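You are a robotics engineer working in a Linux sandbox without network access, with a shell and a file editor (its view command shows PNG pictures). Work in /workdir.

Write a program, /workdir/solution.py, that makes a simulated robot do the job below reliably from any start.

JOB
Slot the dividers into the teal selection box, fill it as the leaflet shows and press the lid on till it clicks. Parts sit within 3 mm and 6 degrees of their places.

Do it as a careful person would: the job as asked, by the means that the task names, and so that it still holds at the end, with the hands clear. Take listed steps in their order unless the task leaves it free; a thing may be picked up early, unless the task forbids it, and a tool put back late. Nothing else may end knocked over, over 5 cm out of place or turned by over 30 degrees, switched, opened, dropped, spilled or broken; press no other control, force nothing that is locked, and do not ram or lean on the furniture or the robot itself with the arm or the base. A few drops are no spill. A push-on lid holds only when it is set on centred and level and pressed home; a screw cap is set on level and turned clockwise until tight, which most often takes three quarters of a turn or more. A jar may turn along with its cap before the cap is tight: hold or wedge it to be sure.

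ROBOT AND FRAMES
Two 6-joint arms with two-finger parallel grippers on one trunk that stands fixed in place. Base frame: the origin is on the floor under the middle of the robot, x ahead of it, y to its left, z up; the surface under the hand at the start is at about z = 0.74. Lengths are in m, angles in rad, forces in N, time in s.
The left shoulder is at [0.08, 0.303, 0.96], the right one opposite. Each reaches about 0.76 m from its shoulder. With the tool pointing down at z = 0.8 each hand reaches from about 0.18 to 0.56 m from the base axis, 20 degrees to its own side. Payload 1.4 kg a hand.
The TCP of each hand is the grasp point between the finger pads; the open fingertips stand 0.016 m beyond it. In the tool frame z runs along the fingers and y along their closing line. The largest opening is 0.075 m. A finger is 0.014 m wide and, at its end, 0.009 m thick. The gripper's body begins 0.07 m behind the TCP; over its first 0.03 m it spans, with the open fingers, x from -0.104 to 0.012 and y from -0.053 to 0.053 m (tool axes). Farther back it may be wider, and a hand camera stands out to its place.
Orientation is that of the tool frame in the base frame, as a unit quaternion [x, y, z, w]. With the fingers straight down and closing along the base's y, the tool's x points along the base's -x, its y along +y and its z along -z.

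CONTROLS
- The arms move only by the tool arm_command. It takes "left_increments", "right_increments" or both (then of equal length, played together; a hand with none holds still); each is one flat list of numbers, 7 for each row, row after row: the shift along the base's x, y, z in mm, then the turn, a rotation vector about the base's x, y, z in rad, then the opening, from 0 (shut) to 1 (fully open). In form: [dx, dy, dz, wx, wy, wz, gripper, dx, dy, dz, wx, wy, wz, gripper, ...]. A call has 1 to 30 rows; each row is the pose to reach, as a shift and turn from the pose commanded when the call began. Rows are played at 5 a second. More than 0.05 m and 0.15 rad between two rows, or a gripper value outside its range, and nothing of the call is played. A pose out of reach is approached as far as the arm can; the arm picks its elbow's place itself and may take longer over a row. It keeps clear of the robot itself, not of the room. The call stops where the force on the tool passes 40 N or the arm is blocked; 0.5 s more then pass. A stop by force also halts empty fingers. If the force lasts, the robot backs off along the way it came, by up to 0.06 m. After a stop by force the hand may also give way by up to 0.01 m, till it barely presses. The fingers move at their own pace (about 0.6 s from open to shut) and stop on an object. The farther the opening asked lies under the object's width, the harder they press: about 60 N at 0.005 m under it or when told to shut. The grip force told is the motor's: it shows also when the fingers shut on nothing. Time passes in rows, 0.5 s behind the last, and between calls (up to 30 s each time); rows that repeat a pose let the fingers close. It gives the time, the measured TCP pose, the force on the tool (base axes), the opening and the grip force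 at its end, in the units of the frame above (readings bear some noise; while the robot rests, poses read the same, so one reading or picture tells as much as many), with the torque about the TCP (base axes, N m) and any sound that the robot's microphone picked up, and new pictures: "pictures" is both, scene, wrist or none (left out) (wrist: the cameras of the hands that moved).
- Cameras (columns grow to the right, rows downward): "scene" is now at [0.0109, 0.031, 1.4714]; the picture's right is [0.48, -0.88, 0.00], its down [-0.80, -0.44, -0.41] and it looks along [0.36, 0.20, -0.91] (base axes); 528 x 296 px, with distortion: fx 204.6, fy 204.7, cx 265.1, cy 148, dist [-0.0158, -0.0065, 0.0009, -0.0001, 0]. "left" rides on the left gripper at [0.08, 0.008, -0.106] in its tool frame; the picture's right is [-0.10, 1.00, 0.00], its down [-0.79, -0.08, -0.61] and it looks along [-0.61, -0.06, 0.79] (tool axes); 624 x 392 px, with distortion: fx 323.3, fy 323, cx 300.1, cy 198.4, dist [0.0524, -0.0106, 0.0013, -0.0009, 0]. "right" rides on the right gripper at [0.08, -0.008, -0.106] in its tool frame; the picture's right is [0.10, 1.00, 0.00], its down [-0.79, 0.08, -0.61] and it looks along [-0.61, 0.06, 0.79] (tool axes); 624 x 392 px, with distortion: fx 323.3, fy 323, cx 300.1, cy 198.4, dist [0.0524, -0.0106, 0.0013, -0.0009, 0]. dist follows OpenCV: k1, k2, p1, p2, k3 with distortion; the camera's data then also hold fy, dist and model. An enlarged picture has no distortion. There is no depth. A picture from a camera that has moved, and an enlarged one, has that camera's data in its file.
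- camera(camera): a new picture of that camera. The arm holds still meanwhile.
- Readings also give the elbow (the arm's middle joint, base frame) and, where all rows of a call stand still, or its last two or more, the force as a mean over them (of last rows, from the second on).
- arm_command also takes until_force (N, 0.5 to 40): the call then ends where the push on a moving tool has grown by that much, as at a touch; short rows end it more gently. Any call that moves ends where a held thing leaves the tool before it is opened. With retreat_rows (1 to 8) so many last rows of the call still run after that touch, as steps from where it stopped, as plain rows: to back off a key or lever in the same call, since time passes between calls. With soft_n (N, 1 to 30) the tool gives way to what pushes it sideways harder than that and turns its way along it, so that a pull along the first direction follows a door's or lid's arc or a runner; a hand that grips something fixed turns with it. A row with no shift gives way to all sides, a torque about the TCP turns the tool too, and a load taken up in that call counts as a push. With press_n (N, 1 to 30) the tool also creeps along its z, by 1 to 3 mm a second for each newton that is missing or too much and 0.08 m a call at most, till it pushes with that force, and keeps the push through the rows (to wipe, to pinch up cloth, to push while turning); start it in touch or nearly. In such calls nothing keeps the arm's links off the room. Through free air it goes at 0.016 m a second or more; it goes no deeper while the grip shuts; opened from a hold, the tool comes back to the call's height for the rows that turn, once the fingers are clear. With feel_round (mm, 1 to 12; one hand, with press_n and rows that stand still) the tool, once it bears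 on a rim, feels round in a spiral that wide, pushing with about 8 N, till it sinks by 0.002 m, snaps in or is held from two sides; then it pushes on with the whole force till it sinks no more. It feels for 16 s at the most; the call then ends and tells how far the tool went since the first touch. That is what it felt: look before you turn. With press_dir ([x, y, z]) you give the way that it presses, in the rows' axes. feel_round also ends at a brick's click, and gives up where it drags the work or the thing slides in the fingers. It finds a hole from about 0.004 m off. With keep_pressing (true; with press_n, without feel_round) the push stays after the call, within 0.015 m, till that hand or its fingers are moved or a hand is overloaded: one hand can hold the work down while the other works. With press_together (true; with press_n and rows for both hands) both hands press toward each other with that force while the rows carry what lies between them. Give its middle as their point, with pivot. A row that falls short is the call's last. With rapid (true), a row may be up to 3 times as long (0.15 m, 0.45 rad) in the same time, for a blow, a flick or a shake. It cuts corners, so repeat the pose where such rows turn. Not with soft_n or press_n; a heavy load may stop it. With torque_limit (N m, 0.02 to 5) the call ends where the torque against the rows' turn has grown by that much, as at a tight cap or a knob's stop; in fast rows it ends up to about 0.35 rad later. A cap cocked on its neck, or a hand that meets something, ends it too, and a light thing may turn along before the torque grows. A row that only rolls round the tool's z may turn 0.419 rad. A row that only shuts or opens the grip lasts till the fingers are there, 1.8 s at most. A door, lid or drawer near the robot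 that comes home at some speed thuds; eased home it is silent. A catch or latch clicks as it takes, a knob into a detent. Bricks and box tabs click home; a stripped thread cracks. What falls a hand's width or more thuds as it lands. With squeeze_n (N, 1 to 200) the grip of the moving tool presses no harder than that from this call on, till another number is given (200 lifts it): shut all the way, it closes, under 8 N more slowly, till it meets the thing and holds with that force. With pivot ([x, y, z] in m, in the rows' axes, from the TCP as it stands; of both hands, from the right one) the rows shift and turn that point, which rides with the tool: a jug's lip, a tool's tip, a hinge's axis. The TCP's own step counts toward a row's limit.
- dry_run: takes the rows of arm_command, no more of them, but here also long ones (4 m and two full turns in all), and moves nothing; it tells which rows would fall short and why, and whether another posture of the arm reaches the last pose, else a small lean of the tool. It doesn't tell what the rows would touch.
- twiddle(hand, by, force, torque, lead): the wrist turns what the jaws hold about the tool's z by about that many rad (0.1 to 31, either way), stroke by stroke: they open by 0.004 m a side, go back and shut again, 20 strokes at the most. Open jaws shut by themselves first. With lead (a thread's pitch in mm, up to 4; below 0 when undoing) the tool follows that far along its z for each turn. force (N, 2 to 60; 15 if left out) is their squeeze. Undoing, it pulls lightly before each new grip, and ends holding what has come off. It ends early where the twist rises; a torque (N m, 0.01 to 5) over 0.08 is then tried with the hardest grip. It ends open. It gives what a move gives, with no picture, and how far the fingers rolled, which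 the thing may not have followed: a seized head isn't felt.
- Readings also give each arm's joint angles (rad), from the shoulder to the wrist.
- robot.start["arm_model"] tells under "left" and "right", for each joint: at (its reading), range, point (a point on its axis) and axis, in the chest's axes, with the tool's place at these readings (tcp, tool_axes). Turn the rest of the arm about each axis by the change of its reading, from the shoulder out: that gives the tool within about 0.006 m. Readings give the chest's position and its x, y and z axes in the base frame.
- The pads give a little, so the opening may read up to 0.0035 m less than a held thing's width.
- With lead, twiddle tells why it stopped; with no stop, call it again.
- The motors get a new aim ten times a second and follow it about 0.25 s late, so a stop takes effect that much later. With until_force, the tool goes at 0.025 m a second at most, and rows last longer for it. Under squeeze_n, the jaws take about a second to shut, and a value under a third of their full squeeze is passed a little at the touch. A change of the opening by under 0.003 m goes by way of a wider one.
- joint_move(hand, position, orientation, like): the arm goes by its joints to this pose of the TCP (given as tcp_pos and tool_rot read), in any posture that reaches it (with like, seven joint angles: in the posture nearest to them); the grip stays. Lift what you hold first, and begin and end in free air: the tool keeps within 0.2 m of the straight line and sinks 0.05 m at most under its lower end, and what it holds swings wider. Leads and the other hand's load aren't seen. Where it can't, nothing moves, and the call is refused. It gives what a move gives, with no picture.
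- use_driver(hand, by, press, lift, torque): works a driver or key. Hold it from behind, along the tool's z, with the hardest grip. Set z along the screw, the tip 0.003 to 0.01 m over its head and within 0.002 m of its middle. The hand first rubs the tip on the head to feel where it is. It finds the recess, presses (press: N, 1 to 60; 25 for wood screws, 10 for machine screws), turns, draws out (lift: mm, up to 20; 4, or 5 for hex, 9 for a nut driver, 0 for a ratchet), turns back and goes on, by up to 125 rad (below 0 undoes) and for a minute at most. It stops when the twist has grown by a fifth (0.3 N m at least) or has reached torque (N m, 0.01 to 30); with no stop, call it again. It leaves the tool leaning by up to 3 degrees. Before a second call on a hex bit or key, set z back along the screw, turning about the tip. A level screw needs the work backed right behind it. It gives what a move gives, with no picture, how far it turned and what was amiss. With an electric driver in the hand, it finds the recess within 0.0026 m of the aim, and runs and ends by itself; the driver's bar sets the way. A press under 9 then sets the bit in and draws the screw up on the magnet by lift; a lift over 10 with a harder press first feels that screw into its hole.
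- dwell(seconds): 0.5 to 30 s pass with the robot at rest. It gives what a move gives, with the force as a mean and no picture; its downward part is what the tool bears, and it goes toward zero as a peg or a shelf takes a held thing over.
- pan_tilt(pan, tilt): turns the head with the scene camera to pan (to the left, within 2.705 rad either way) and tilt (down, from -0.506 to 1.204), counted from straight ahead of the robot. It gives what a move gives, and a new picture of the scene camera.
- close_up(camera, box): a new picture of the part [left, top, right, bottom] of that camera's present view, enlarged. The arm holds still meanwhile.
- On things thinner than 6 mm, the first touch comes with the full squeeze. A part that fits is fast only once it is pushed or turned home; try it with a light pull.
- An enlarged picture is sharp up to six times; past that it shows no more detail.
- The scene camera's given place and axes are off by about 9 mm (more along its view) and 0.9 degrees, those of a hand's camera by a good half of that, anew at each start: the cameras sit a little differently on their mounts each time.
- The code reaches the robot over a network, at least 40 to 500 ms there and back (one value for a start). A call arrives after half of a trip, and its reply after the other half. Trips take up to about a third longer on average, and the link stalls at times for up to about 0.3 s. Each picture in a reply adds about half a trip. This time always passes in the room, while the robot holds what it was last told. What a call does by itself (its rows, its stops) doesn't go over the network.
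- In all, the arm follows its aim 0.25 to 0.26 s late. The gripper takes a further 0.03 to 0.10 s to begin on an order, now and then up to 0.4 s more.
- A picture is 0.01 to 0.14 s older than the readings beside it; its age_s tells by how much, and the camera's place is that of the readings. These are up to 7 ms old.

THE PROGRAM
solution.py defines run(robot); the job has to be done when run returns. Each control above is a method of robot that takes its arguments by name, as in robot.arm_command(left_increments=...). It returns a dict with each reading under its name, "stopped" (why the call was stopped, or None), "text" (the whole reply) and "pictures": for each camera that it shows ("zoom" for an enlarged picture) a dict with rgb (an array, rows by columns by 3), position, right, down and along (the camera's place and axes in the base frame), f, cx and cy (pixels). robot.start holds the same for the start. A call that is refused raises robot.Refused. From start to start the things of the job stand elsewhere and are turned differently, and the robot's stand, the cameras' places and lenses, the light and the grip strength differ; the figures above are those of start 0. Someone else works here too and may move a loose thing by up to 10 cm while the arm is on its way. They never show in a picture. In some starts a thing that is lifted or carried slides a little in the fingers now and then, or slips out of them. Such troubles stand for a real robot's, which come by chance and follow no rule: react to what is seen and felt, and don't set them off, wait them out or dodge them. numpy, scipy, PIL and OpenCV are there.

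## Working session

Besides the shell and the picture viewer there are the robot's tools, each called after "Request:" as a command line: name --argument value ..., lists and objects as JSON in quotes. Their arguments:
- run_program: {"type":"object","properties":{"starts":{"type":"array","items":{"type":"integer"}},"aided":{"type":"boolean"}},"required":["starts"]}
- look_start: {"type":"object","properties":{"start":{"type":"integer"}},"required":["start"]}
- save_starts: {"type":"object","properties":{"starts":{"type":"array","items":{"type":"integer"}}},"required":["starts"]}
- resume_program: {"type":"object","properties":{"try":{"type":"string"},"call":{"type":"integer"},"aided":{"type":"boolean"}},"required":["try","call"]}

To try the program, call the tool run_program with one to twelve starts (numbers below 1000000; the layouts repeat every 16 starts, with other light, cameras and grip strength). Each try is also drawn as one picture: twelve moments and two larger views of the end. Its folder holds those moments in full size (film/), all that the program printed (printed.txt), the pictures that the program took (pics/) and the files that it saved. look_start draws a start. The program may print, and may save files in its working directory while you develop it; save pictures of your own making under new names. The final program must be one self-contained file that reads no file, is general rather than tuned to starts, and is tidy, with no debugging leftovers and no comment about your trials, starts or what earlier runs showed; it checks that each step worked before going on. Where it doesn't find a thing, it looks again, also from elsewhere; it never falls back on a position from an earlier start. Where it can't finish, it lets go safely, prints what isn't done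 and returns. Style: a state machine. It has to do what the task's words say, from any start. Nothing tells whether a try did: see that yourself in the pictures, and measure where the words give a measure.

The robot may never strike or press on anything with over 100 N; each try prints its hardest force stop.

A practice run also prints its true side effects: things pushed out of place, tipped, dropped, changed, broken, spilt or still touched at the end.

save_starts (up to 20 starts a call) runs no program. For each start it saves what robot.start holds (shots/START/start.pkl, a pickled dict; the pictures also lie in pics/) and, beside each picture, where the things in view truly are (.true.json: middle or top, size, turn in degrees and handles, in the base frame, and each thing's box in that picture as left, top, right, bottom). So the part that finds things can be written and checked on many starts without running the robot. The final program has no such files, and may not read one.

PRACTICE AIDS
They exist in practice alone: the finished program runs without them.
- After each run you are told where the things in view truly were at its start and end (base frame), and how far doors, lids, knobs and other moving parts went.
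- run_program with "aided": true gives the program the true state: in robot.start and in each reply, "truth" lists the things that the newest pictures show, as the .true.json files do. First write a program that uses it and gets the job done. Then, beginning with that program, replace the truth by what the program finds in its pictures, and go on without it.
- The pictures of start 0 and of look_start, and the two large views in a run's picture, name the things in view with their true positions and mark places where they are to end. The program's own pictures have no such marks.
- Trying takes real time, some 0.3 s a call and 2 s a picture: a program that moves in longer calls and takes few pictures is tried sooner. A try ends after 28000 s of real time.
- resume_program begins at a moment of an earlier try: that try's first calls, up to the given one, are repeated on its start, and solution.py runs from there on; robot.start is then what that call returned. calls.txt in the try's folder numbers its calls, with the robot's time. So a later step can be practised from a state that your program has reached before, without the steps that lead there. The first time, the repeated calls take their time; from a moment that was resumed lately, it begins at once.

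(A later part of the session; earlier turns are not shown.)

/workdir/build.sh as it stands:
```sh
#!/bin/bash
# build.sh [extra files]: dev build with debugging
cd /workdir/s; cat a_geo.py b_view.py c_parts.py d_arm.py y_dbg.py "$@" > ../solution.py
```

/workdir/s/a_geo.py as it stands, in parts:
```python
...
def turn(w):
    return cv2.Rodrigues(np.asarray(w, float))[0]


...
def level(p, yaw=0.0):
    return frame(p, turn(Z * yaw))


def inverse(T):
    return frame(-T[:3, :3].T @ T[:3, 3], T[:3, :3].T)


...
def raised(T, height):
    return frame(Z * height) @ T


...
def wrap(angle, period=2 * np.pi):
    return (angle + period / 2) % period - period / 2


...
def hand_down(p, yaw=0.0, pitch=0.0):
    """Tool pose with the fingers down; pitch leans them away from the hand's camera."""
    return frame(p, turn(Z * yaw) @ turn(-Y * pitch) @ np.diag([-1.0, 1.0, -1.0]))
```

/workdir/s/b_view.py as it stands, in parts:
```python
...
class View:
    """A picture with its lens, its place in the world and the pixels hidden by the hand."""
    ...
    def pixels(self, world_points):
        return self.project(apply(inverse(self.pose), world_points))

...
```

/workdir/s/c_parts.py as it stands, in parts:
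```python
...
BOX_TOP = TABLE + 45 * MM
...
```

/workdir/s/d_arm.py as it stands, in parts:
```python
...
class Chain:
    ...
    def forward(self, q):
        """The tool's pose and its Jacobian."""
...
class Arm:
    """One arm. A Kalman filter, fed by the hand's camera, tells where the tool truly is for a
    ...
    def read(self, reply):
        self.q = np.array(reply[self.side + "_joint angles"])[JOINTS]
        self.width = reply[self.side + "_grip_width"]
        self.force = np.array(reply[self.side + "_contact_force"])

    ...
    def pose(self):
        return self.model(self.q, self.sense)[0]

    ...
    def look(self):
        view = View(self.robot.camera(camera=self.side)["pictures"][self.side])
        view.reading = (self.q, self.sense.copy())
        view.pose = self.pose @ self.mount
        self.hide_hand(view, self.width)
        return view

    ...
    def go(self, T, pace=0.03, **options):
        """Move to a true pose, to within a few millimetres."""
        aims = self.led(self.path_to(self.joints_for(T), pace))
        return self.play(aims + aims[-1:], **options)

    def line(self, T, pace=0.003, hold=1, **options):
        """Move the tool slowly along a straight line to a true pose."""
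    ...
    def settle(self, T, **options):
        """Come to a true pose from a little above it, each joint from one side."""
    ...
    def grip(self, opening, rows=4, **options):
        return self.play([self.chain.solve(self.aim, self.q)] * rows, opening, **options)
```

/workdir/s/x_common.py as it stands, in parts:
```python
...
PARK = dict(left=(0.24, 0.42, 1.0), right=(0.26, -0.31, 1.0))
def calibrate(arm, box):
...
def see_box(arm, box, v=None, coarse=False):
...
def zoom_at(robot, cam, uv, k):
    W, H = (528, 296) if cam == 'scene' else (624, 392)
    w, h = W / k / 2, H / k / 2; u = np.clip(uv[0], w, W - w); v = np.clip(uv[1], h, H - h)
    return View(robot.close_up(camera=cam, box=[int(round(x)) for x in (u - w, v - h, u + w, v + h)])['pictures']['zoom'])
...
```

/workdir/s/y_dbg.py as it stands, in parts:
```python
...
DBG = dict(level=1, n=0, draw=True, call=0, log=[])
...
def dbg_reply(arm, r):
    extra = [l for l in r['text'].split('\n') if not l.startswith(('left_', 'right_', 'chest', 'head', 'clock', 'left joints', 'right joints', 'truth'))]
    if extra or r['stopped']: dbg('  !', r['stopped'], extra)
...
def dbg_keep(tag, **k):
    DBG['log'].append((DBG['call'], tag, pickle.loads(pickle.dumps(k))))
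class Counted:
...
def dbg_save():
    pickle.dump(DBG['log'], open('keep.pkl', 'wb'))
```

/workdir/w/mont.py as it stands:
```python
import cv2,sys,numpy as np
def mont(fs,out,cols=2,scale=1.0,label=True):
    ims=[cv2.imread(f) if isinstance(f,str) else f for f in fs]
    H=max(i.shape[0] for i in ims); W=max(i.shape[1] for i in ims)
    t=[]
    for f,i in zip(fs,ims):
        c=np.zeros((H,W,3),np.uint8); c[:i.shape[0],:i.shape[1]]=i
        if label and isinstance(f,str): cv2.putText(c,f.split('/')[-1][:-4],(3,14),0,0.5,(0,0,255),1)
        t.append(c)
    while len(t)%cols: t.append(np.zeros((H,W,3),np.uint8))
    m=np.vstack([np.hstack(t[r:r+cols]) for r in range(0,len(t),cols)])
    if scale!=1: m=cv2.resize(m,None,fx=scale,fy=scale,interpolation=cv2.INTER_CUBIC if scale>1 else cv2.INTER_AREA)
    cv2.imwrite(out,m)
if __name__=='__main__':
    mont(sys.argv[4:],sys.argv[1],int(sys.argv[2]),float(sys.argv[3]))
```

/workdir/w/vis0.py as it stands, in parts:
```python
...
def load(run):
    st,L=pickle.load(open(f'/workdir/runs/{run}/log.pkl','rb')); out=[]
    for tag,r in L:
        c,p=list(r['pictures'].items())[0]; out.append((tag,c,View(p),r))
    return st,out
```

Request:
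resume_program --try "014_start1" --call 149

```text
start 1: the program ran to its end; ended at 279 s after 10 calls; force stops 0; side effects: sel divider3 is still touched; picture: runs/015_start1/film.png
truly, at the start (base frame, m): cream divider middle [0.285, -0.28, 0.759], turned -89.0 degrees; cream divider middle [0.318, -0.279, 0.759], turned -89.0 degrees; cream divider middle [0.351, -0.279, 0.759], turned -89.0 degrees; cream divider middle [0.384, -0.278, 0.759], turned -89.0 degrees; raspberry brownie middle [0.369, 0.183, 0.759], turned -102.0 degrees; toffee brownie middle [0.407, 0.32, 0.759], turned -109.0 degrees; toffee brownie middle [0.474, 0.29, 0.759], turned -138.0 degrees; toffee brownie middle [0.553, 0.28, 0.759], turned -107.0 degrees; toffee brownie middle [0.535, 0.212, 0.759], turned -102.0 degrees; pistachio blondie middle [0.388, 0.252, 0.759], turned -109.0 degrees; pistachio blondie middle [0.461, 0.232, 0.759], turned -104.0 degrees; pistachio blondie middle [0.443, 0.163, 0.759], turned -107.0 degrees; pistachio blondie middle [0.516, 0.143, 0.759], turned -102.0 degrees; clear lid middle [0.52, -0.245, 0.756], turned -165.0 degrees; pink tip cover middle [0.346, 0.51, 0.761], turned -90.0 degrees; teal selection box middle [0.39, -0.015, 0.765], turned -90.0 degrees
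truly, at the end (base frame, m): cream divider middle [0.416, -0.016, 0.761], turned -90.0 degrees; cream divider middle [0.363, -0.015, 0.761], turned -90.0 degrees; cream divider middle [0.389, 0.011, 0.761], turned 180.0 degrees; cream divider middle [0.387, -0.044, 0.779], turned -178.0 degrees; raspberry brownie middle [0.388, -0.017, 0.765], turned -90.0 degrees; toffee brownie middle [0.407, 0.32, 0.759], turned -109.0 degrees; toffee brownie middle [0.474, 0.29, 0.759], turned -138.0 degrees; toffee brownie middle [0.553, 0.28, 0.759], turned -107.0 degrees; toffee brownie middle [0.535, 0.212, 0.759], turned -102.0 degrees; pistachio blondie middle [0.388, 0.252, 0.759], turned -109.0 degrees; pistachio blondie middle [0.461, 0.232, 0.759], turned -104.0 degrees; pistachio blondie middle [0.443, 0.163, 0.759], turned -107.0 degrees; pistachio blondie middle [0.516, 0.143, 0.759], turned -102.0 degrees; clear lid middle [0.52, -0.245, 0.756], turned -165.0 degrees; teal selection box middle [0.389, -0.015, 0.765], turned -90.0 degrees; brownie tray middle [0.461, 0.232, 0.745], turned -105.0 degrees
clock: 271.3
left_tcp_pos: [0.3886, -0.0202, 0.8058]
left_tool_rot: [0.015, 1.0, -0.002, -0.003]
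left_contact_force: [5.3, -2.1, 12.7]
left_mean force: [5.37, -2.13, 12.27]
left_ft_torque: [-0.1, 0.1, -0.07]
left_grip_width: 0.0317
left_finger_force: 6.2
left_joint angles: [0.71, 1.026, 0.0, 0.986, 1.131, 1.564, 0.681]
left_elbow: [0.2473, 0.1389, 1.0963]
right_tcp_pos: [0.2565, -0.3071, 1.0204]
right_tool_rot: [-0.004, 1.0, 0.01, 0.005]
right_contact_force: [1.9, 0.3, 1.2]
right_mean force: [2.16, 0.49, 0.78]
right_ft_torque: [0.02, -0.12, -0.03]
right_grip_width: 0.0749
right_finger_force: 0.0
right_joint angles: [-0.044, -0.117, 0.0, 1.773, 1.477, 1.548, -0.051]
right_elbow: [0.0479, -0.3017, 1.2216]
left joints allow a turn about the tool's z of: [2.793, -1.396]
chest position: [-0.0001, 0.0001, 0.9601]
chest axes: [[1.0, 0.0, 0.0001], [0.0, 1.0, -0.0001], [-0.0001, 0.0001, 1.0]]
head pan, tilt: [0.0, 1.101]
['clock: 272.8', 'left_tcp_pos: [0.3888, -0.0205, 0.8057]', 'left_tool_rot: [0.015, 1.0, -0.003, -0.004]', 'left_contact_force: [5.5, -2.3, 11.6]', 'left_mean force: [4.63, -2.22, 12.29]', 'left_ft_torque: [-0.11, 0.1, -0.04]', 'left_grip_width: 0.0317', 'left_finger_force: 6.2', 'left_joint angles: [0.71, 1.026, 0.0, 0.986, 1.129, 1.562, 0.681]', 'left_elbow: [0.2473, 0.1389, 1.0963]', "left joints allow a turn about the tool's z of: [2.793, -1.396]"]
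['clock: 275.9', 'left_tcp_pos: [0.3898, -0.0196, 0.8088]', 'left_tool_rot: [0.014, 1.0, -0.004, -0.004]', 'left_contact_force: [1.0, 0.6, 0.7]', 'left_mean force: [-0.35, 0.56, 1.32]', 'left_ft_torque: [-0.06, -0.07, 0.04]', 'left_grip_width: 0.0379', 'left_finger_force: 0.0', 'left_joint angles: [0.707, 1.023, 0.0, 0.984, 1.136, 1.56, 0.679]', 'left_elbow: [0.2464, 0.1391, 1.0999]', "left joints allow a turn about the tool's z of: [2.793, -1.396]"]
['clock: 278.4', 'left_tcp_pos: [0.39, -0.0192, 0.809]', 'left_tool_rot: [0.013, 1.0, -0.003, -0.003]', 'left_contact_force: [-1.0, 1.0, 1.2]', 'left_mean force: [-1.03, 1.27, 0.7]', 'left_ft_torque: [-0.1, -0.05, 0.03]', 'left_grip_width: 0.0434', 'left_finger_force: 0.1', 'left_joint angles: [0.705, 1.023, 0.0, 0.983, 1.136, 1.56, 0.679]', 'left_elbow: [0.2464, 0.1391, 1.0999]', "left joints allow a turn about the tool's z of: [2.793, -1.396]"]
```

```bash
cd /workdir/runs/; ls 015_start1/pics | grep png | tr '\n' ' '; python3 ../w/mont.py ../w/a.png 3 0.85 013_start1/pics/147_right.png 014_start1/pics/{149_right,153_left,155_left,160_left,162_left}.png $(ls 015_start1/pics/*zoom.png | head -3)
```

```text
184_scene.png 185_zoom.png 187_zoom.png 189_zoom.png 190_zoom.png 192_zoom.png 193_zoom.png 
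```

View /workdir/w/a.png

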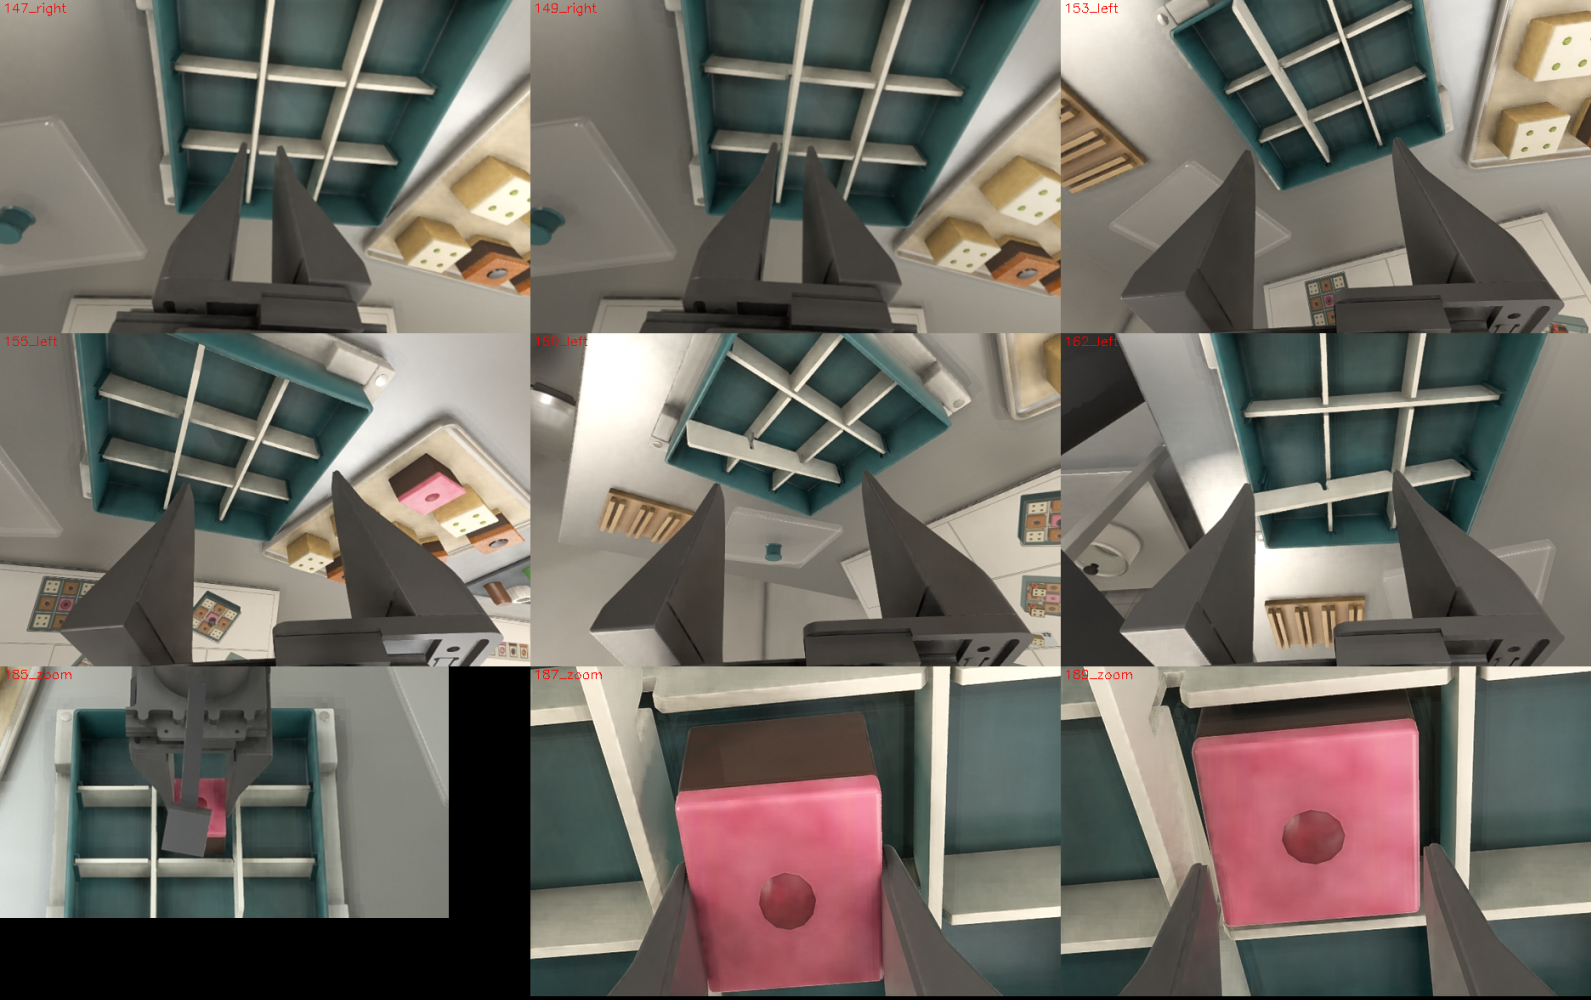

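```bash
cd /workdir/runs/; python3 - <<'EOF'
import json
for f in ('013_start1/pics/147_right.json','014_start1/pics/149_right.json'):
    d=json.load(open(f)); print({k:d[k] for k in d if k in('position','along','time_s')})
EOF
sed -n '116,123p' 014_start1/calls.txt; sed -n '116,123p' 013_start1/calls.txt; ls 014_start1/pics | head -5;  ls 014_start1/film
```

```text
{'position': [0.3093, -0.0461, 0.9314], 'along': [0.6179, 0.1083, -0.7787]}
{'position': [0.3094, -0.0456, 0.9314], 'along': [0.6157, 0.1079, -0.7805]}
116 201.5 s close_up
117 206.1 s arm_command
118 206.2 s camera
119 207.9 s arm_command
120 210.0 s arm_command
121 210.2 s camera
122 213.8 s arm_command
123 218.2 s arm_command
116 203.4 s close_up
117 207.9 s arm_command
118 208.1 s camera
119 210.0 s arm_command
120 212.1 s arm_command
121 212.2 s camera
149_right.json
149_right.png
153_left.json
153_left.png
155_left.json
00_0s.png
01_25s.png
02_56s.png
03_83s.png
04_107s.png
05_140s.png
06_190s.png
07_241s.png
08_304s.png
09_382s.png
10_503s.png
11_617s.png
```

```bash
cd /workdir/s && cat >> x_common.py <<'EOF'
def resumed(robot, n):
    st = dict(pickle.load(open(f'/workdir/shots/{n}/start.pkl', 'rb')))
    for k in robot.start:
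        if k != 'pictures' and not k.endswith(('tcp_pos', 'tool_rot')): st[k] = robot.start[k]
    robot.start = st
def resync(arm):
    T = arm.chain.forward(arm.q)[0]
    r = arm.robot.joint_move(hand=arm.side, position=T[:3, 3].tolist(), orientation=Rotation.from_matrix(T[:3, :3]).as_quat().tolist(), like=np.insert(arm.q, 2, 0).tolist())
    arm.read(r); arm.aim = T; dbg_reply(arm, r)
EOF
cat > x4.py <<'EOF'
def run(robot):
    robot = Counted(robot); DBG['level'] = 0; DBG['draw'] = False
    resumed(robot, 1)
    L, R = Arm(robot, 'left'), Arm(robot, 'right')
    box = level([0.389, -0.014, BOX_TOP])
    resync(R); calibrate(R, box)
    R.grip(0.025, squeeze_n=6)
    for z in (0.777, 0.7745, 0.773, 0.7715, 0.770, 0.766, 0.760, 0.755):
        P = hand_down([0.389, -0.014, z + 0.016], np.pi / 2)
        R.settle(P); R.settle(P); see_box(R, box); z0 = R.pose[2, 3] - 0.016
        R.grip(0.052, 10); w = R.width; z1 = R.pose[2, 3] - 0.016
        print('tip z %.4f -> %.4f width %.1f' % (z0, z1, w * 1000))
        R.grip(0.025, 8)
    R.go(raised(P, 0.08)); R.go(hand_down(PARK['right']))
    resync(L); calibrate(L, box)
    tr = pickle.load(open('/workdir/w/truth1.pkl', 'rb'))
    for n in ('raspberry brownie', 'toffee brownie', 'pistachio blondie'):
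        t = [t for t in tr if t['name'] == n][0]
        c = np.array(t['centre'][:2] + [0.774]); yaw = wrap(np.radians(t['yaw']), np.pi / 2)
        G = hand_down(c + Z * 0.009, yaw)
        L.go(raised(G, 0.05), opening=0.056); L.settle(raised(G, 0.025)); L.settle(raised(G, 0.025)); L.line(G)
        out = []
        for f in (1, 2, 3, 5, 8):
            t0 = robot.last['clock']; r = L.grip(0, 8, squeeze_n=f); out.append((f, round(L.width * 1000, 1), r['left_finger_force'], round(r['clock'] - t0, 1)))
        print(n, out)
        t0 = robot.last['clock']; r = L.grip(0.05, 2, squeeze_n=3); print('open', L.width, r['clock'] - t0)
        L.line(raised(G, 0.05), 0.01)
EOF
../build.sh x_common.py x4.py
```

```text
(no output)
```

Request:
resume_program --try "013_start1" --call 69

```text
start 1: the program ran to its end; ended at 379 s after 100 calls; force stops 0; side effects: none; picture: runs/016_start1/film.png
truly, at the start (base frame, m): cream divider middle [0.285, -0.28, 0.759], turned -89.0 degrees; cream divider middle [0.318, -0.279, 0.759], turned -89.0 degrees; cream divider middle [0.351, -0.279, 0.759], turned -89.0 degrees; cream divider middle [0.384, -0.278, 0.759], turned -89.0 degrees; raspberry brownie middle [0.369, 0.183, 0.759], turned -102.0 degrees; toffee brownie middle [0.407, 0.32, 0.759], turned -109.0 degrees; toffee brownie middle [0.474, 0.29, 0.759], turned -138.0 degrees; toffee brownie middle [0.553, 0.28, 0.759], turned -107.0 degrees; toffee brownie middle [0.535, 0.212, 0.759], turned -102.0 degrees; pistachio blondie middle [0.388, 0.252, 0.759], turned -109.0 degrees; pistachio blondie middle [0.461, 0.232, 0.759], turned -104.0 degrees; pistachio blondie middle [0.443, 0.163, 0.759], turned -107.0 degrees; pistachio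 blondie middle [0.516, 0.143, 0.759], turned -102.0 degrees; clear lid middle [0.52, -0.245, 0.756], turned -165.0 degrees; pink tip cover middle [0.346, 0.51, 0.761], turned -90.0 degrees; teal selection box middle [0.39, -0.015, 0.765], turned -90.0 degrees
truly, at the end (base frame, m): cream divider middle [0.42, -0.008, 0.769], turned -101.0 degrees; cream divider middle [0.368, 0.003, 0.769], turned -101.0 degrees; cream divider middle [0.358, -0.279, 0.759], turned -90.0 degrees; cream divider middle [0.391, -0.278, 0.759], turned -89.0 degrees; raspberry brownie middle [0.369, 0.183, 0.759], turned -102.0 degrees; toffee brownie middle [0.407, 0.32, 0.759], turned -109.0 degrees; toffee brownie middle [0.474, 0.29, 0.759], turned -138.0 degrees; toffee brownie middle [0.553, 0.28, 0.759], turned -107.0 degrees; toffee brownie middle [0.535, 0.212, 0.759], turned -102.0 degrees; pistachio blondie middle [0.388, 0.252, 0.759], turned -109.0 degrees; pistachio blondie middle [0.461, 0.232, 0.759], turned -104.0 degrees; pistachio blondie middle [0.443, 0.163, 0.759], turned -107.0 degrees; pistachio blondie middle [0.516, 0.143, 0.759], turned -102.0 degrees; clear lid middle [0.52, -0.245, 0.756], turned -165.0 degrees; brownie tray middle [0.461, 0.232, 0.745], turned -105.0 degrees; divider rack middle [0.342, -0.279, 0.748], turned -89.0 degrees
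tip z 0.7776 -> 0.7758 width 51.9
tip z 0.7746 -> 0.7736 width 52.0
tip z 0.7695 -> 0.7689 width 51.5
tip z 0.7679 -> 0.7671 width 51.9
tip z 0.7671 -> 0.7666 width 51.7
tip z 0.7652 -> 0.7653 width 50.8
tip z 0.7643 -> 0.7645 width 50.6
tip z 0.7572 -> 0.7561 width 51.1
raspberry brownie [(1, 0.1, 46.1, 5.7), (2, 0.1, 46.2, 2.2), (3, 0.1, 46.2, 2.3), (5, 0.1, 45.5, 2.3), (8, 0.1, 46.2, 2.3)]
open 0.0494 1.3000000000000114
toffee brownie [(1, 0.1, 45.6, 5.5), (2, 0.1, 46.4, 2.2), (3, 0.1, 46.3, 2.3), (5, 0.1, 45.4, 2.2), (8, 0.1, 46.0, 2.3)]
open 0.0497 1.5
pistachio blondie [(1, 0.0, 45.7, 5.5), (2, 0.0, 45.8, 2.2), (3, 0.0, 45.9, 2.3), (5, 0.0, 46.1, 2.2), (8, 0.0, 46.4, 2.3)]
open 0.0502 1.6000000000000227
```

```bash
cd /workdir/runs/016_start1; grep -n "box\|!" dbg.txt | cut -c1-140 | head -24; python3 ../../w/mont.py ../../w/a.png 4 0.62 $(ls pics/*right.png | sed -n 2,16p) $(ls pics/*left.png | head -1)
```

```text
2:13 box right [  0.3  10.7  -1.4  42.2 -12.3  18.4] share 0.98 n 172 surprise 1.1 True
3:13 box right [-0.4 -0.2  2.4  5.   0.9  0.4] share 0.84 n 162 surprise 1.1 True
4:13 box right [ 0.3  0.5  0.1  0.1 -1.8 -3.9] share 0.97 n 136 surprise 0.8 True
5:13 box right [ 0.7  1.7  0.1 -6.3 -3.9 -1.5] share 0.91 n 164 surprise 1.3 True
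6:13 box right [-1.1 -0.3 -0.1  4.1 -3.2  0.9] share 0.96 n 158 surprise 1.2 True
7:13 box right [ 1.1  0.9  0.3  3.  -7.  -0. ] share 0.97 n 166 surprise 1.2 True
10:17 box right [-0.1 -0.1 -0.2 -2.3 -1.1 -0.8] share 0.79 n 127 surprise 0.7 True
13:22 box right [ 0.3  0.   0.7 -0.9 -1.7 -0.2] share 0.78 n 125 surprise 1.9 True
16:27 box right [ 2.9 -0.3  0.2  0.9 -7.6 -3.7] share 0.73 n 99 surprise 6.0 True
19:32 box right [ 1.3 -0.2  0.6 -0.5 -4.2 -1.7] share 0.74 n 97 surprise 3.6 True
22:37 box right [ 1.7 -1.1 -0.1 -1.2 -4.2 -1.9] share 0.68 n 97 surprise 5.2 True
25:42 box right [ 1.  -0.4 -0.2 -1.8 -3.4 -1.1] share 0.76 n 100 surprise 3.3 True
28:47 box right [ 0.9 -1.9 -0.9 -4.6 -1.4 -0.7] share 0.82 n 107 surprise 4.0 True
31:52 box right [ 0.4 -0.7 -0.  -2.1 -0.9  0.9] share 0.79 n 99 surprise 1.8 True
33:67 box left [   3.9    7.3    7.3   96.1   -4.9 -221.1] share 0.99 n 164 surprise 5.7 True
34:67 box left [  7.3   8.8   2.5 -12.9  -9.8  -4.3] share 0.93 n 175 surprise 4.4 True
35:67 box left [-3.5  0.7 -1.8  6.1  5.7  2.7] share 0.94 n 131 surprise 2.2 True
36:67 box left [ 0.6  4.3  1.1 -4.9  8.6 -7.2] share 0.95 n 169 surprise 3.2 True
37:67 box left [-3.3  3.7 -2.5  8.3  6.7  1.4] share 0.85 n 119 surprise 2.6 True
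```

View /workdir/w/a.png

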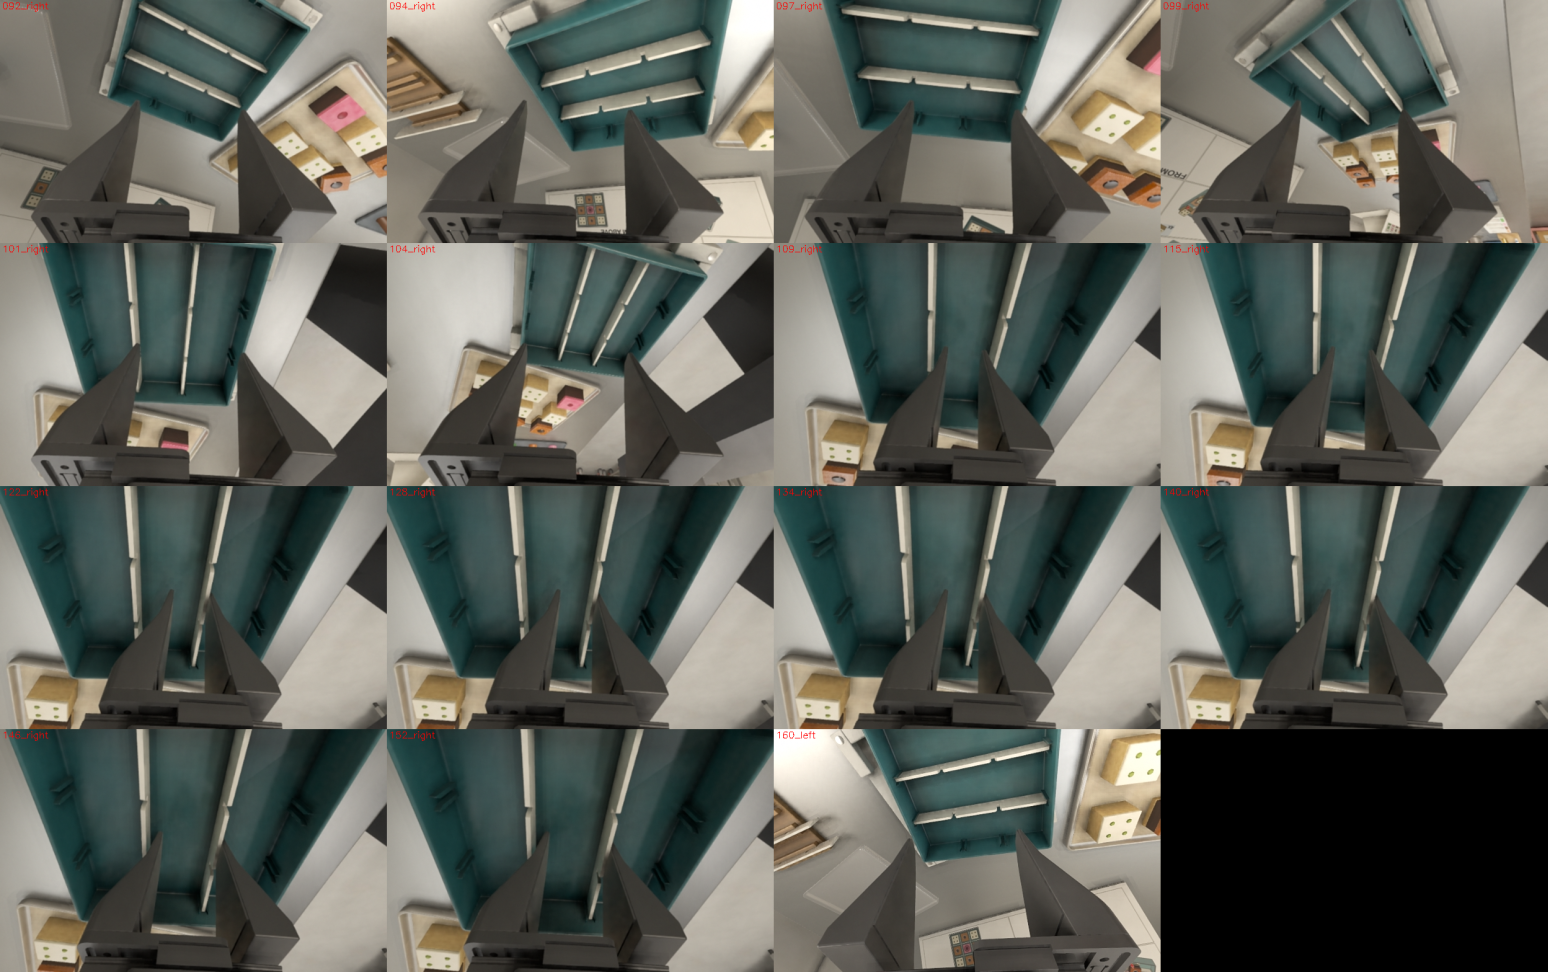

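```bash
cd /workdir/s
cat > x5.py <<'EOF'
def run(robot):
    robot = Counted(robot); DBG['level'] = 0; DBG['draw'] = False
    L, R = Arm(robot, 'left'), Arm(robot, 'right')
    for a in (L, R): a.go(hand_down(PARK[a.side]))
    r = robot.pan_tilt(pan=0.0, tilt=1.1); scene = View(r['pictures']['scene']); out = [r['pictures']['scene']]
    for x in (0.29, 0.53):
        for y in (-0.3, 0.05, 0.4):
            zoom_at(robot, 'scene', scene.pixels([x, y, 0.76]), 4); out.append(robot.last['pictures']['zoom'])
    pickle.dump(out, open('survey.pkl', 'wb'))
EOF
../build.sh x_common.py x5.py
```

```text
(no output)
```

Request:
run_program --starts '[96,99,103,105,108,109,110,111]'

```text
start 96: the program ran to its end; ended at 9 s after 9 calls; force stops 0; side effects: none; picture: runs/017_start96/film.png
truly, at the start (base frame, m): 
truly, at the end (base frame, m):

start 99: the program ran to its end; ended at 8 s after 9 calls; force stops 0; side effects: none; picture: runs/017_start99/film.png
truly, at the start (base frame, m): 
truly, at the end (base frame, m):

start 103: the program ran to its end; ended at 6 s after 9 calls; force stops 0; side effects: none; picture: runs/017_start103/film.png
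truly, at the start (base frame, m): 
truly, at the end (base frame, m):

start 105: the program ran to its end; ended at 8 s after 9 calls; force stops 0; side effects: none; picture: runs/017_start105/film.png
truly, at the start (base frame, m): 
truly, at the end (base frame, m):

start 108: the program ran to its end; ended at 9 s after 9 calls; force stops 0; side effects: none; picture: runs/017_start108/film.png
truly, at the start (base frame, m): 
truly, at the end (base frame, m):

start 109: the program ran to its end; ended at 9 s after 9 calls; force stops 0; side effects: none; picture: runs/017_start109/film.png
truly, at the start (base frame, m): 
truly, at the end (base frame, m):

start 110: the program ran to its end; ended at 6 s after 9 calls; force stops 0; side effects: none; picture: runs/017_start110/film.png
truly, at the start (base frame, m): 
truly, at the end (base frame, m):

start 111: the program ran to its end; ended at 10 s after 9 calls; force stops 0; side effects: none; picture: runs/017_start111/film.png
truly, at the start (base frame, m): 
truly, at the end (base frame, m):
```

```bash
cd /workdir; ls runs | tail -8
```

```text
017_start103
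017_start105
017_start108
017_start109
017_start110
017_start111
017_start96
017_start99
```

```bash
cd /workdir/w && cat > sv.py <<'EOF'
import sys,glob,pickle; sys.path.insert(0,'/workdir/w')
exec(''.join(open(f'/workdir/s/{f}.py').read() for f in ('a_geo','b_view','c_parts')))
from mont import mont
def ortho(views,z,res=0.001,x0=0.70,x1=0.15,y0=0.62,y1=-0.52):
    xs=np.arange(x0,x1,-res); ys=np.arange(y0,y1,-res)
    P=np.stack(np.broadcast_arrays(xs[:,None],ys[None],z),-1); out=np.zeros(P.shape,np.float32); best=np.zeros(P.shape[:2])
    for v in views:
        uv=v.pixels(P).astype(np.float32); w=np.min(np.minimum(uv,v.size-1-uv),-1)*v.focal[0]**3
        im=cv2.remap(v.rgb,uv[...,0],uv[...,1],cv2.INTER_LINEAR); m=w>best; out[m]=im[m]; best[m]=w[m]
    return out
if __name__=='__main__':
    ims=[]
    for f in sorted(glob.glob('/workdir/runs/017_*/survey.pkl')):
        V=[View(p) for p in pickle.load(open(f,'rb'))]
        ims.append(ortho(V[1:],0.774,0.0014)[...,::-1].astype(np.uint8))
    mont(ims,'a.png',2,1)
EOF
python3 sv.py
```

```text
(no output)
```

View /workdir/w/a.png

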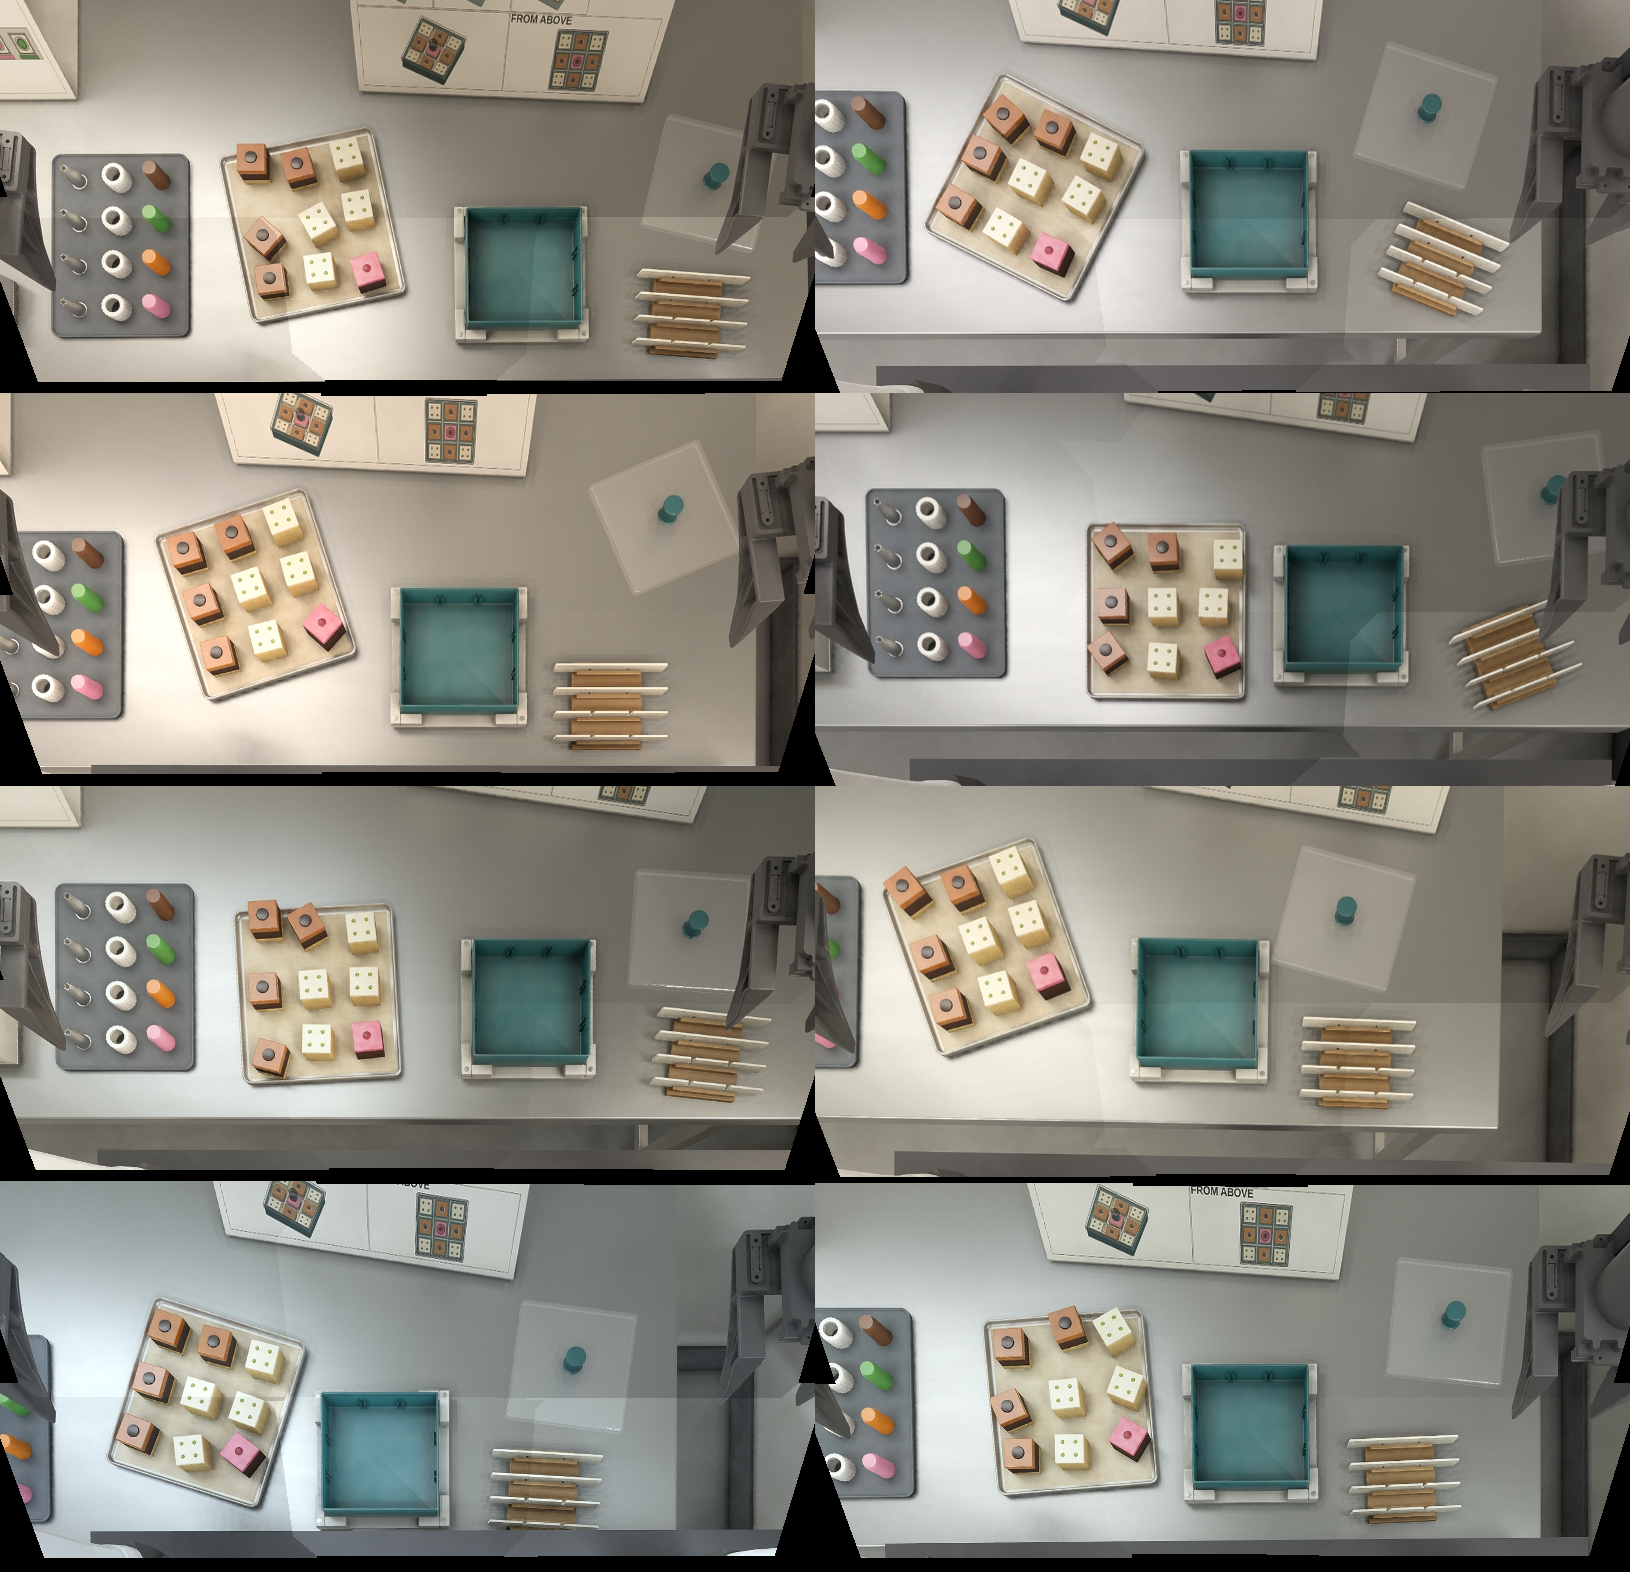

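```bash
cd /workdir/s && sed -i 's/^PARK = .*/PARK = dict(left=(0.26, 0.42, 1.1), right=(0.3, -0.33, 1.1))\ndef park(a): a.go(hand_down(PARK[a.side], 0, 0.5))/' x_common.py && cat > x6.py <<'EOF'
def zoomed(arm, P, k, tag):
    v = arm.look(); dbg_keep(tag, pic=arm.robot.last['pictures'][arm.side], pose=v.pose, hidden=v.hidden, tool=arm.pose, width=arm.width)
    zoom_at(arm.robot, arm.side, v.pixels(P), k); p = arm.robot.last['pictures']['zoom']; z = View(p)
    base = View(DBG['log'][-1][2]['pic'])
    dbg_keep(tag + '_zoom', pic=p, pose=v.pose @ inverse(base.pose) @ z.pose, tool=arm.pose, width=arm.width)
def run(robot):
    robot = Counted(robot); DBG['level'] = 0; DBG['draw'] = False
    L, R = Arm(robot, 'left'), Arm(robot, 'right')
    for a in (L, R): resync(a); park(a)
    box = level([0.39, -0.015, BOX_TOP]); tr = robot.start['truth'] if 'truth' in robot.start else pickle.load(open('/workdir/w/truth1.pkl', 'rb'))
    try:
        calibrate(L, box)
        for n in ('raspberry brownie', 'toffee brownie', 'pistachio blondie'):
            t = [t for t in tr if t['name'] == n][0]
            c = np.array(t['centre'][:2] + [0.774]); yaw = wrap(np.radians(t['yaw']), np.pi / 2)
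            G = hand_down(c + Z * 0.007, yaw)
            L.go(hand_down(c + [-0.03, 0.01, 0.06], yaw - 0.6, 0.45), opening=0.075); zoomed(L, c - Z * 0.012, 3, n)
            L.go(raised(G, 0.05), opening=0.056); L.settle(raised(G, 0.025)); L.settle(raised(G, 0.025)); zoomed(L, c - Z * 0.01, 3, n)
            L.line(G); zoomed(L, c - Z * 0.01, 2.5, n)
            out = []
            for f in (1, 2, 3, 5, 8):
                t0 = robot.last.get('clock', 0); r = L.grip(0, 8, squeeze_n=f); out.append((f, round(L.width * 1000, 1), r['left_finger_force']))
            print(n, out); zoomed(L, c - Z * 0.01, 2.5, n + '_held')
            t0 = r['clock']; r = L.grip(0.05, 1); print('open', L.width, r['clock'] - t0)
            L.line(raised(G, 0.05), 0.01)
        park(L); calibrate(R, box)
        c = np.array([0.52, -0.245, 0.76])
        for T in (hand_down(c + [-0.1, 0.0, 0.05], 0, 0.6), hand_down(c + [0, 0, 0.1], 0.26, 0.3), hand_down(c + [0, 0, 0.05], 0.26, 0.3)):
            R.go(T); zoomed(R, c, 4, 'lid')
            zoomed(R, c + turn(Z * 0.26) @ [0.084, 0.084, -0.015], 4, 'lidcorner')
        c = np.array([0.335, -0.279, 0.76])
        for T in (hand_down(c + [0.0, 0.0, 0.09], 0, 0.0), hand_down(c + [0.03, 0.03, 0.12], 0.8, 0), hand_down(c + [0, -0.03, 0.09], 1.57, 0)):
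            R.go(T); zoomed(R, c + [0, -0.05, 0], 3, 'rack')
    finally:
        dbg_save()
EOF
../build.sh x_common.py x6.py
```

```text
(no output)
```

Request:
run_program --starts '[1]'

```text
start 1: the program ran to its end; ended at 174 s after 111 calls; force stops 0; side effects: none; picture: runs/018_start1/film.png
truly, at the start (base frame, m): cream divider middle [0.285, -0.28, 0.759], turned -89.0 degrees; cream divider middle [0.318, -0.279, 0.759], turned -89.0 degrees; cream divider middle [0.351, -0.279, 0.759], turned -89.0 degrees; cream divider middle [0.384, -0.278, 0.759], turned -89.0 degrees; raspberry brownie middle [0.369, 0.183, 0.759], turned -102.0 degrees; toffee brownie middle [0.407, 0.32, 0.759], turned -109.0 degrees; toffee brownie middle [0.474, 0.29, 0.759], turned -138.0 degrees; toffee brownie middle [0.553, 0.28, 0.759], turned -107.0 degrees; toffee brownie middle [0.535, 0.212, 0.759], turned -102.0 degrees; pistachio blondie middle [0.388, 0.252, 0.759], turned -109.0 degrees; pistachio blondie middle [0.461, 0.232, 0.759], turned -104.0 degrees; pistachio blondie middle [0.443, 0.163, 0.759], turned -107.0 degrees; pistachio blondie middle [0.516, 0.143, 0.759], turned -102.0 degrees; clear lid middle [0.52, -0.245, 0.756], turned -165.0 degrees; pink tip cover middle [0.346, 0.51, 0.761], turned -90.0 degrees; teal selection box middle [0.39, -0.015, 0.765], turned -90.0 degrees
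truly, at the end (base frame, m): cream divider middle [0.285, -0.28, 0.759], turned -89.0 degrees; cream divider middle [0.318, -0.279, 0.759], turned -89.0 degrees; cream divider middle [0.351, -0.279, 0.759], turned -89.0 degrees; cream divider middle [0.384, -0.278, 0.759], turned -89.0 degrees; raspberry brownie middle [0.369, 0.181, 0.759], turned -102.0 degrees; toffee brownie middle [0.405, 0.315, 0.759], turned -109.0 degrees; toffee brownie middle [0.474, 0.29, 0.759], turned -138.0 degrees; toffee brownie middle [0.553, 0.28, 0.759], turned -107.0 degrees; toffee brownie middle [0.535, 0.212, 0.759], turned -102.0 degrees; pistachio blondie middle [0.387, 0.249, 0.759], turned -109.0 degrees; pistachio blondie middle [0.461, 0.232, 0.759], turned -104.0 degrees; pistachio blondie middle [0.443, 0.163, 0.759], turned -107.0 degrees; pistachio blondie middle [0.516, 0.143, 0.759], turned -102.0 degrees; clear lid middle [0.52, -0.245, 0.756], turned -165.0 degrees; divider rack middle [0.335, -0.279, 0.748], turned -89.0 degrees; teal selection box middle [0.39, -0.015, 0.765], turned -90.0 degrees
raspberry brownie [(1, 37.5, 1.0), (2, 37.5, 1.0), (3, 32.1, 7.0), (5, 32.1, 6.1), (8, 32.1, 6.8)]
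open 0.0499 1.8999999999999986
toffee brownie [(1, 37.3, 1.6), (2, 37.3, 1.4), (3, 32.6, 6.0), (5, 32.6, 5.9), (8, 32.6, 5.9)]
open 0.0496 2.0999999999999943
pistachio blondie [(1, 39.6, 0.6), (2, 37.6, 6.6), (3, 38.1, 6.9), (5, 38.1, 6.7), (8, 38.1, 6.6)]
open 0.0497 1.9000000000000057
```

```bash
cd /workdir/runs/018_start1; grep "settle\|!" dbg.txt | cut -c1-140; python3 ../../w/mont.py ../../w/a.png 4 0.7 $(ls pics/*zoom.png)
```

```text
19 settle left [-1.   0.6  7.  -1.9  2.9  1.1] [ 2.1  1.1  1.4 -3.7  5.2 -2.2]
20 settle left [-1.  -0.4  3.   1.1 -1.1 -1.9] [1.3 0.4 0.3 0.6 3.8 0.8]
39 settle left [ 0.7  0.1 -1.4  2.4 -1.3 -2. ] [-0.1 -0.3 -0.3  1.6  0.6  2.7]
40 settle left [ 1.7  2.1 -3.4  4.4  3.7  6. ] [ 0.1 -0.3 -0.2 -2.6  4.1 -4.3]
59 settle left [ 1.4  0.2  2.9 -4.9  2.6 -1.2] [-0.1  0.   0.7 -2.8 -1.4  2.7]
60 settle left [-0.6  0.2  0.9 -2.9  0.6 -1.2] [-0.3  0.4  0.3 -0.8 -1.7  0.7]
```

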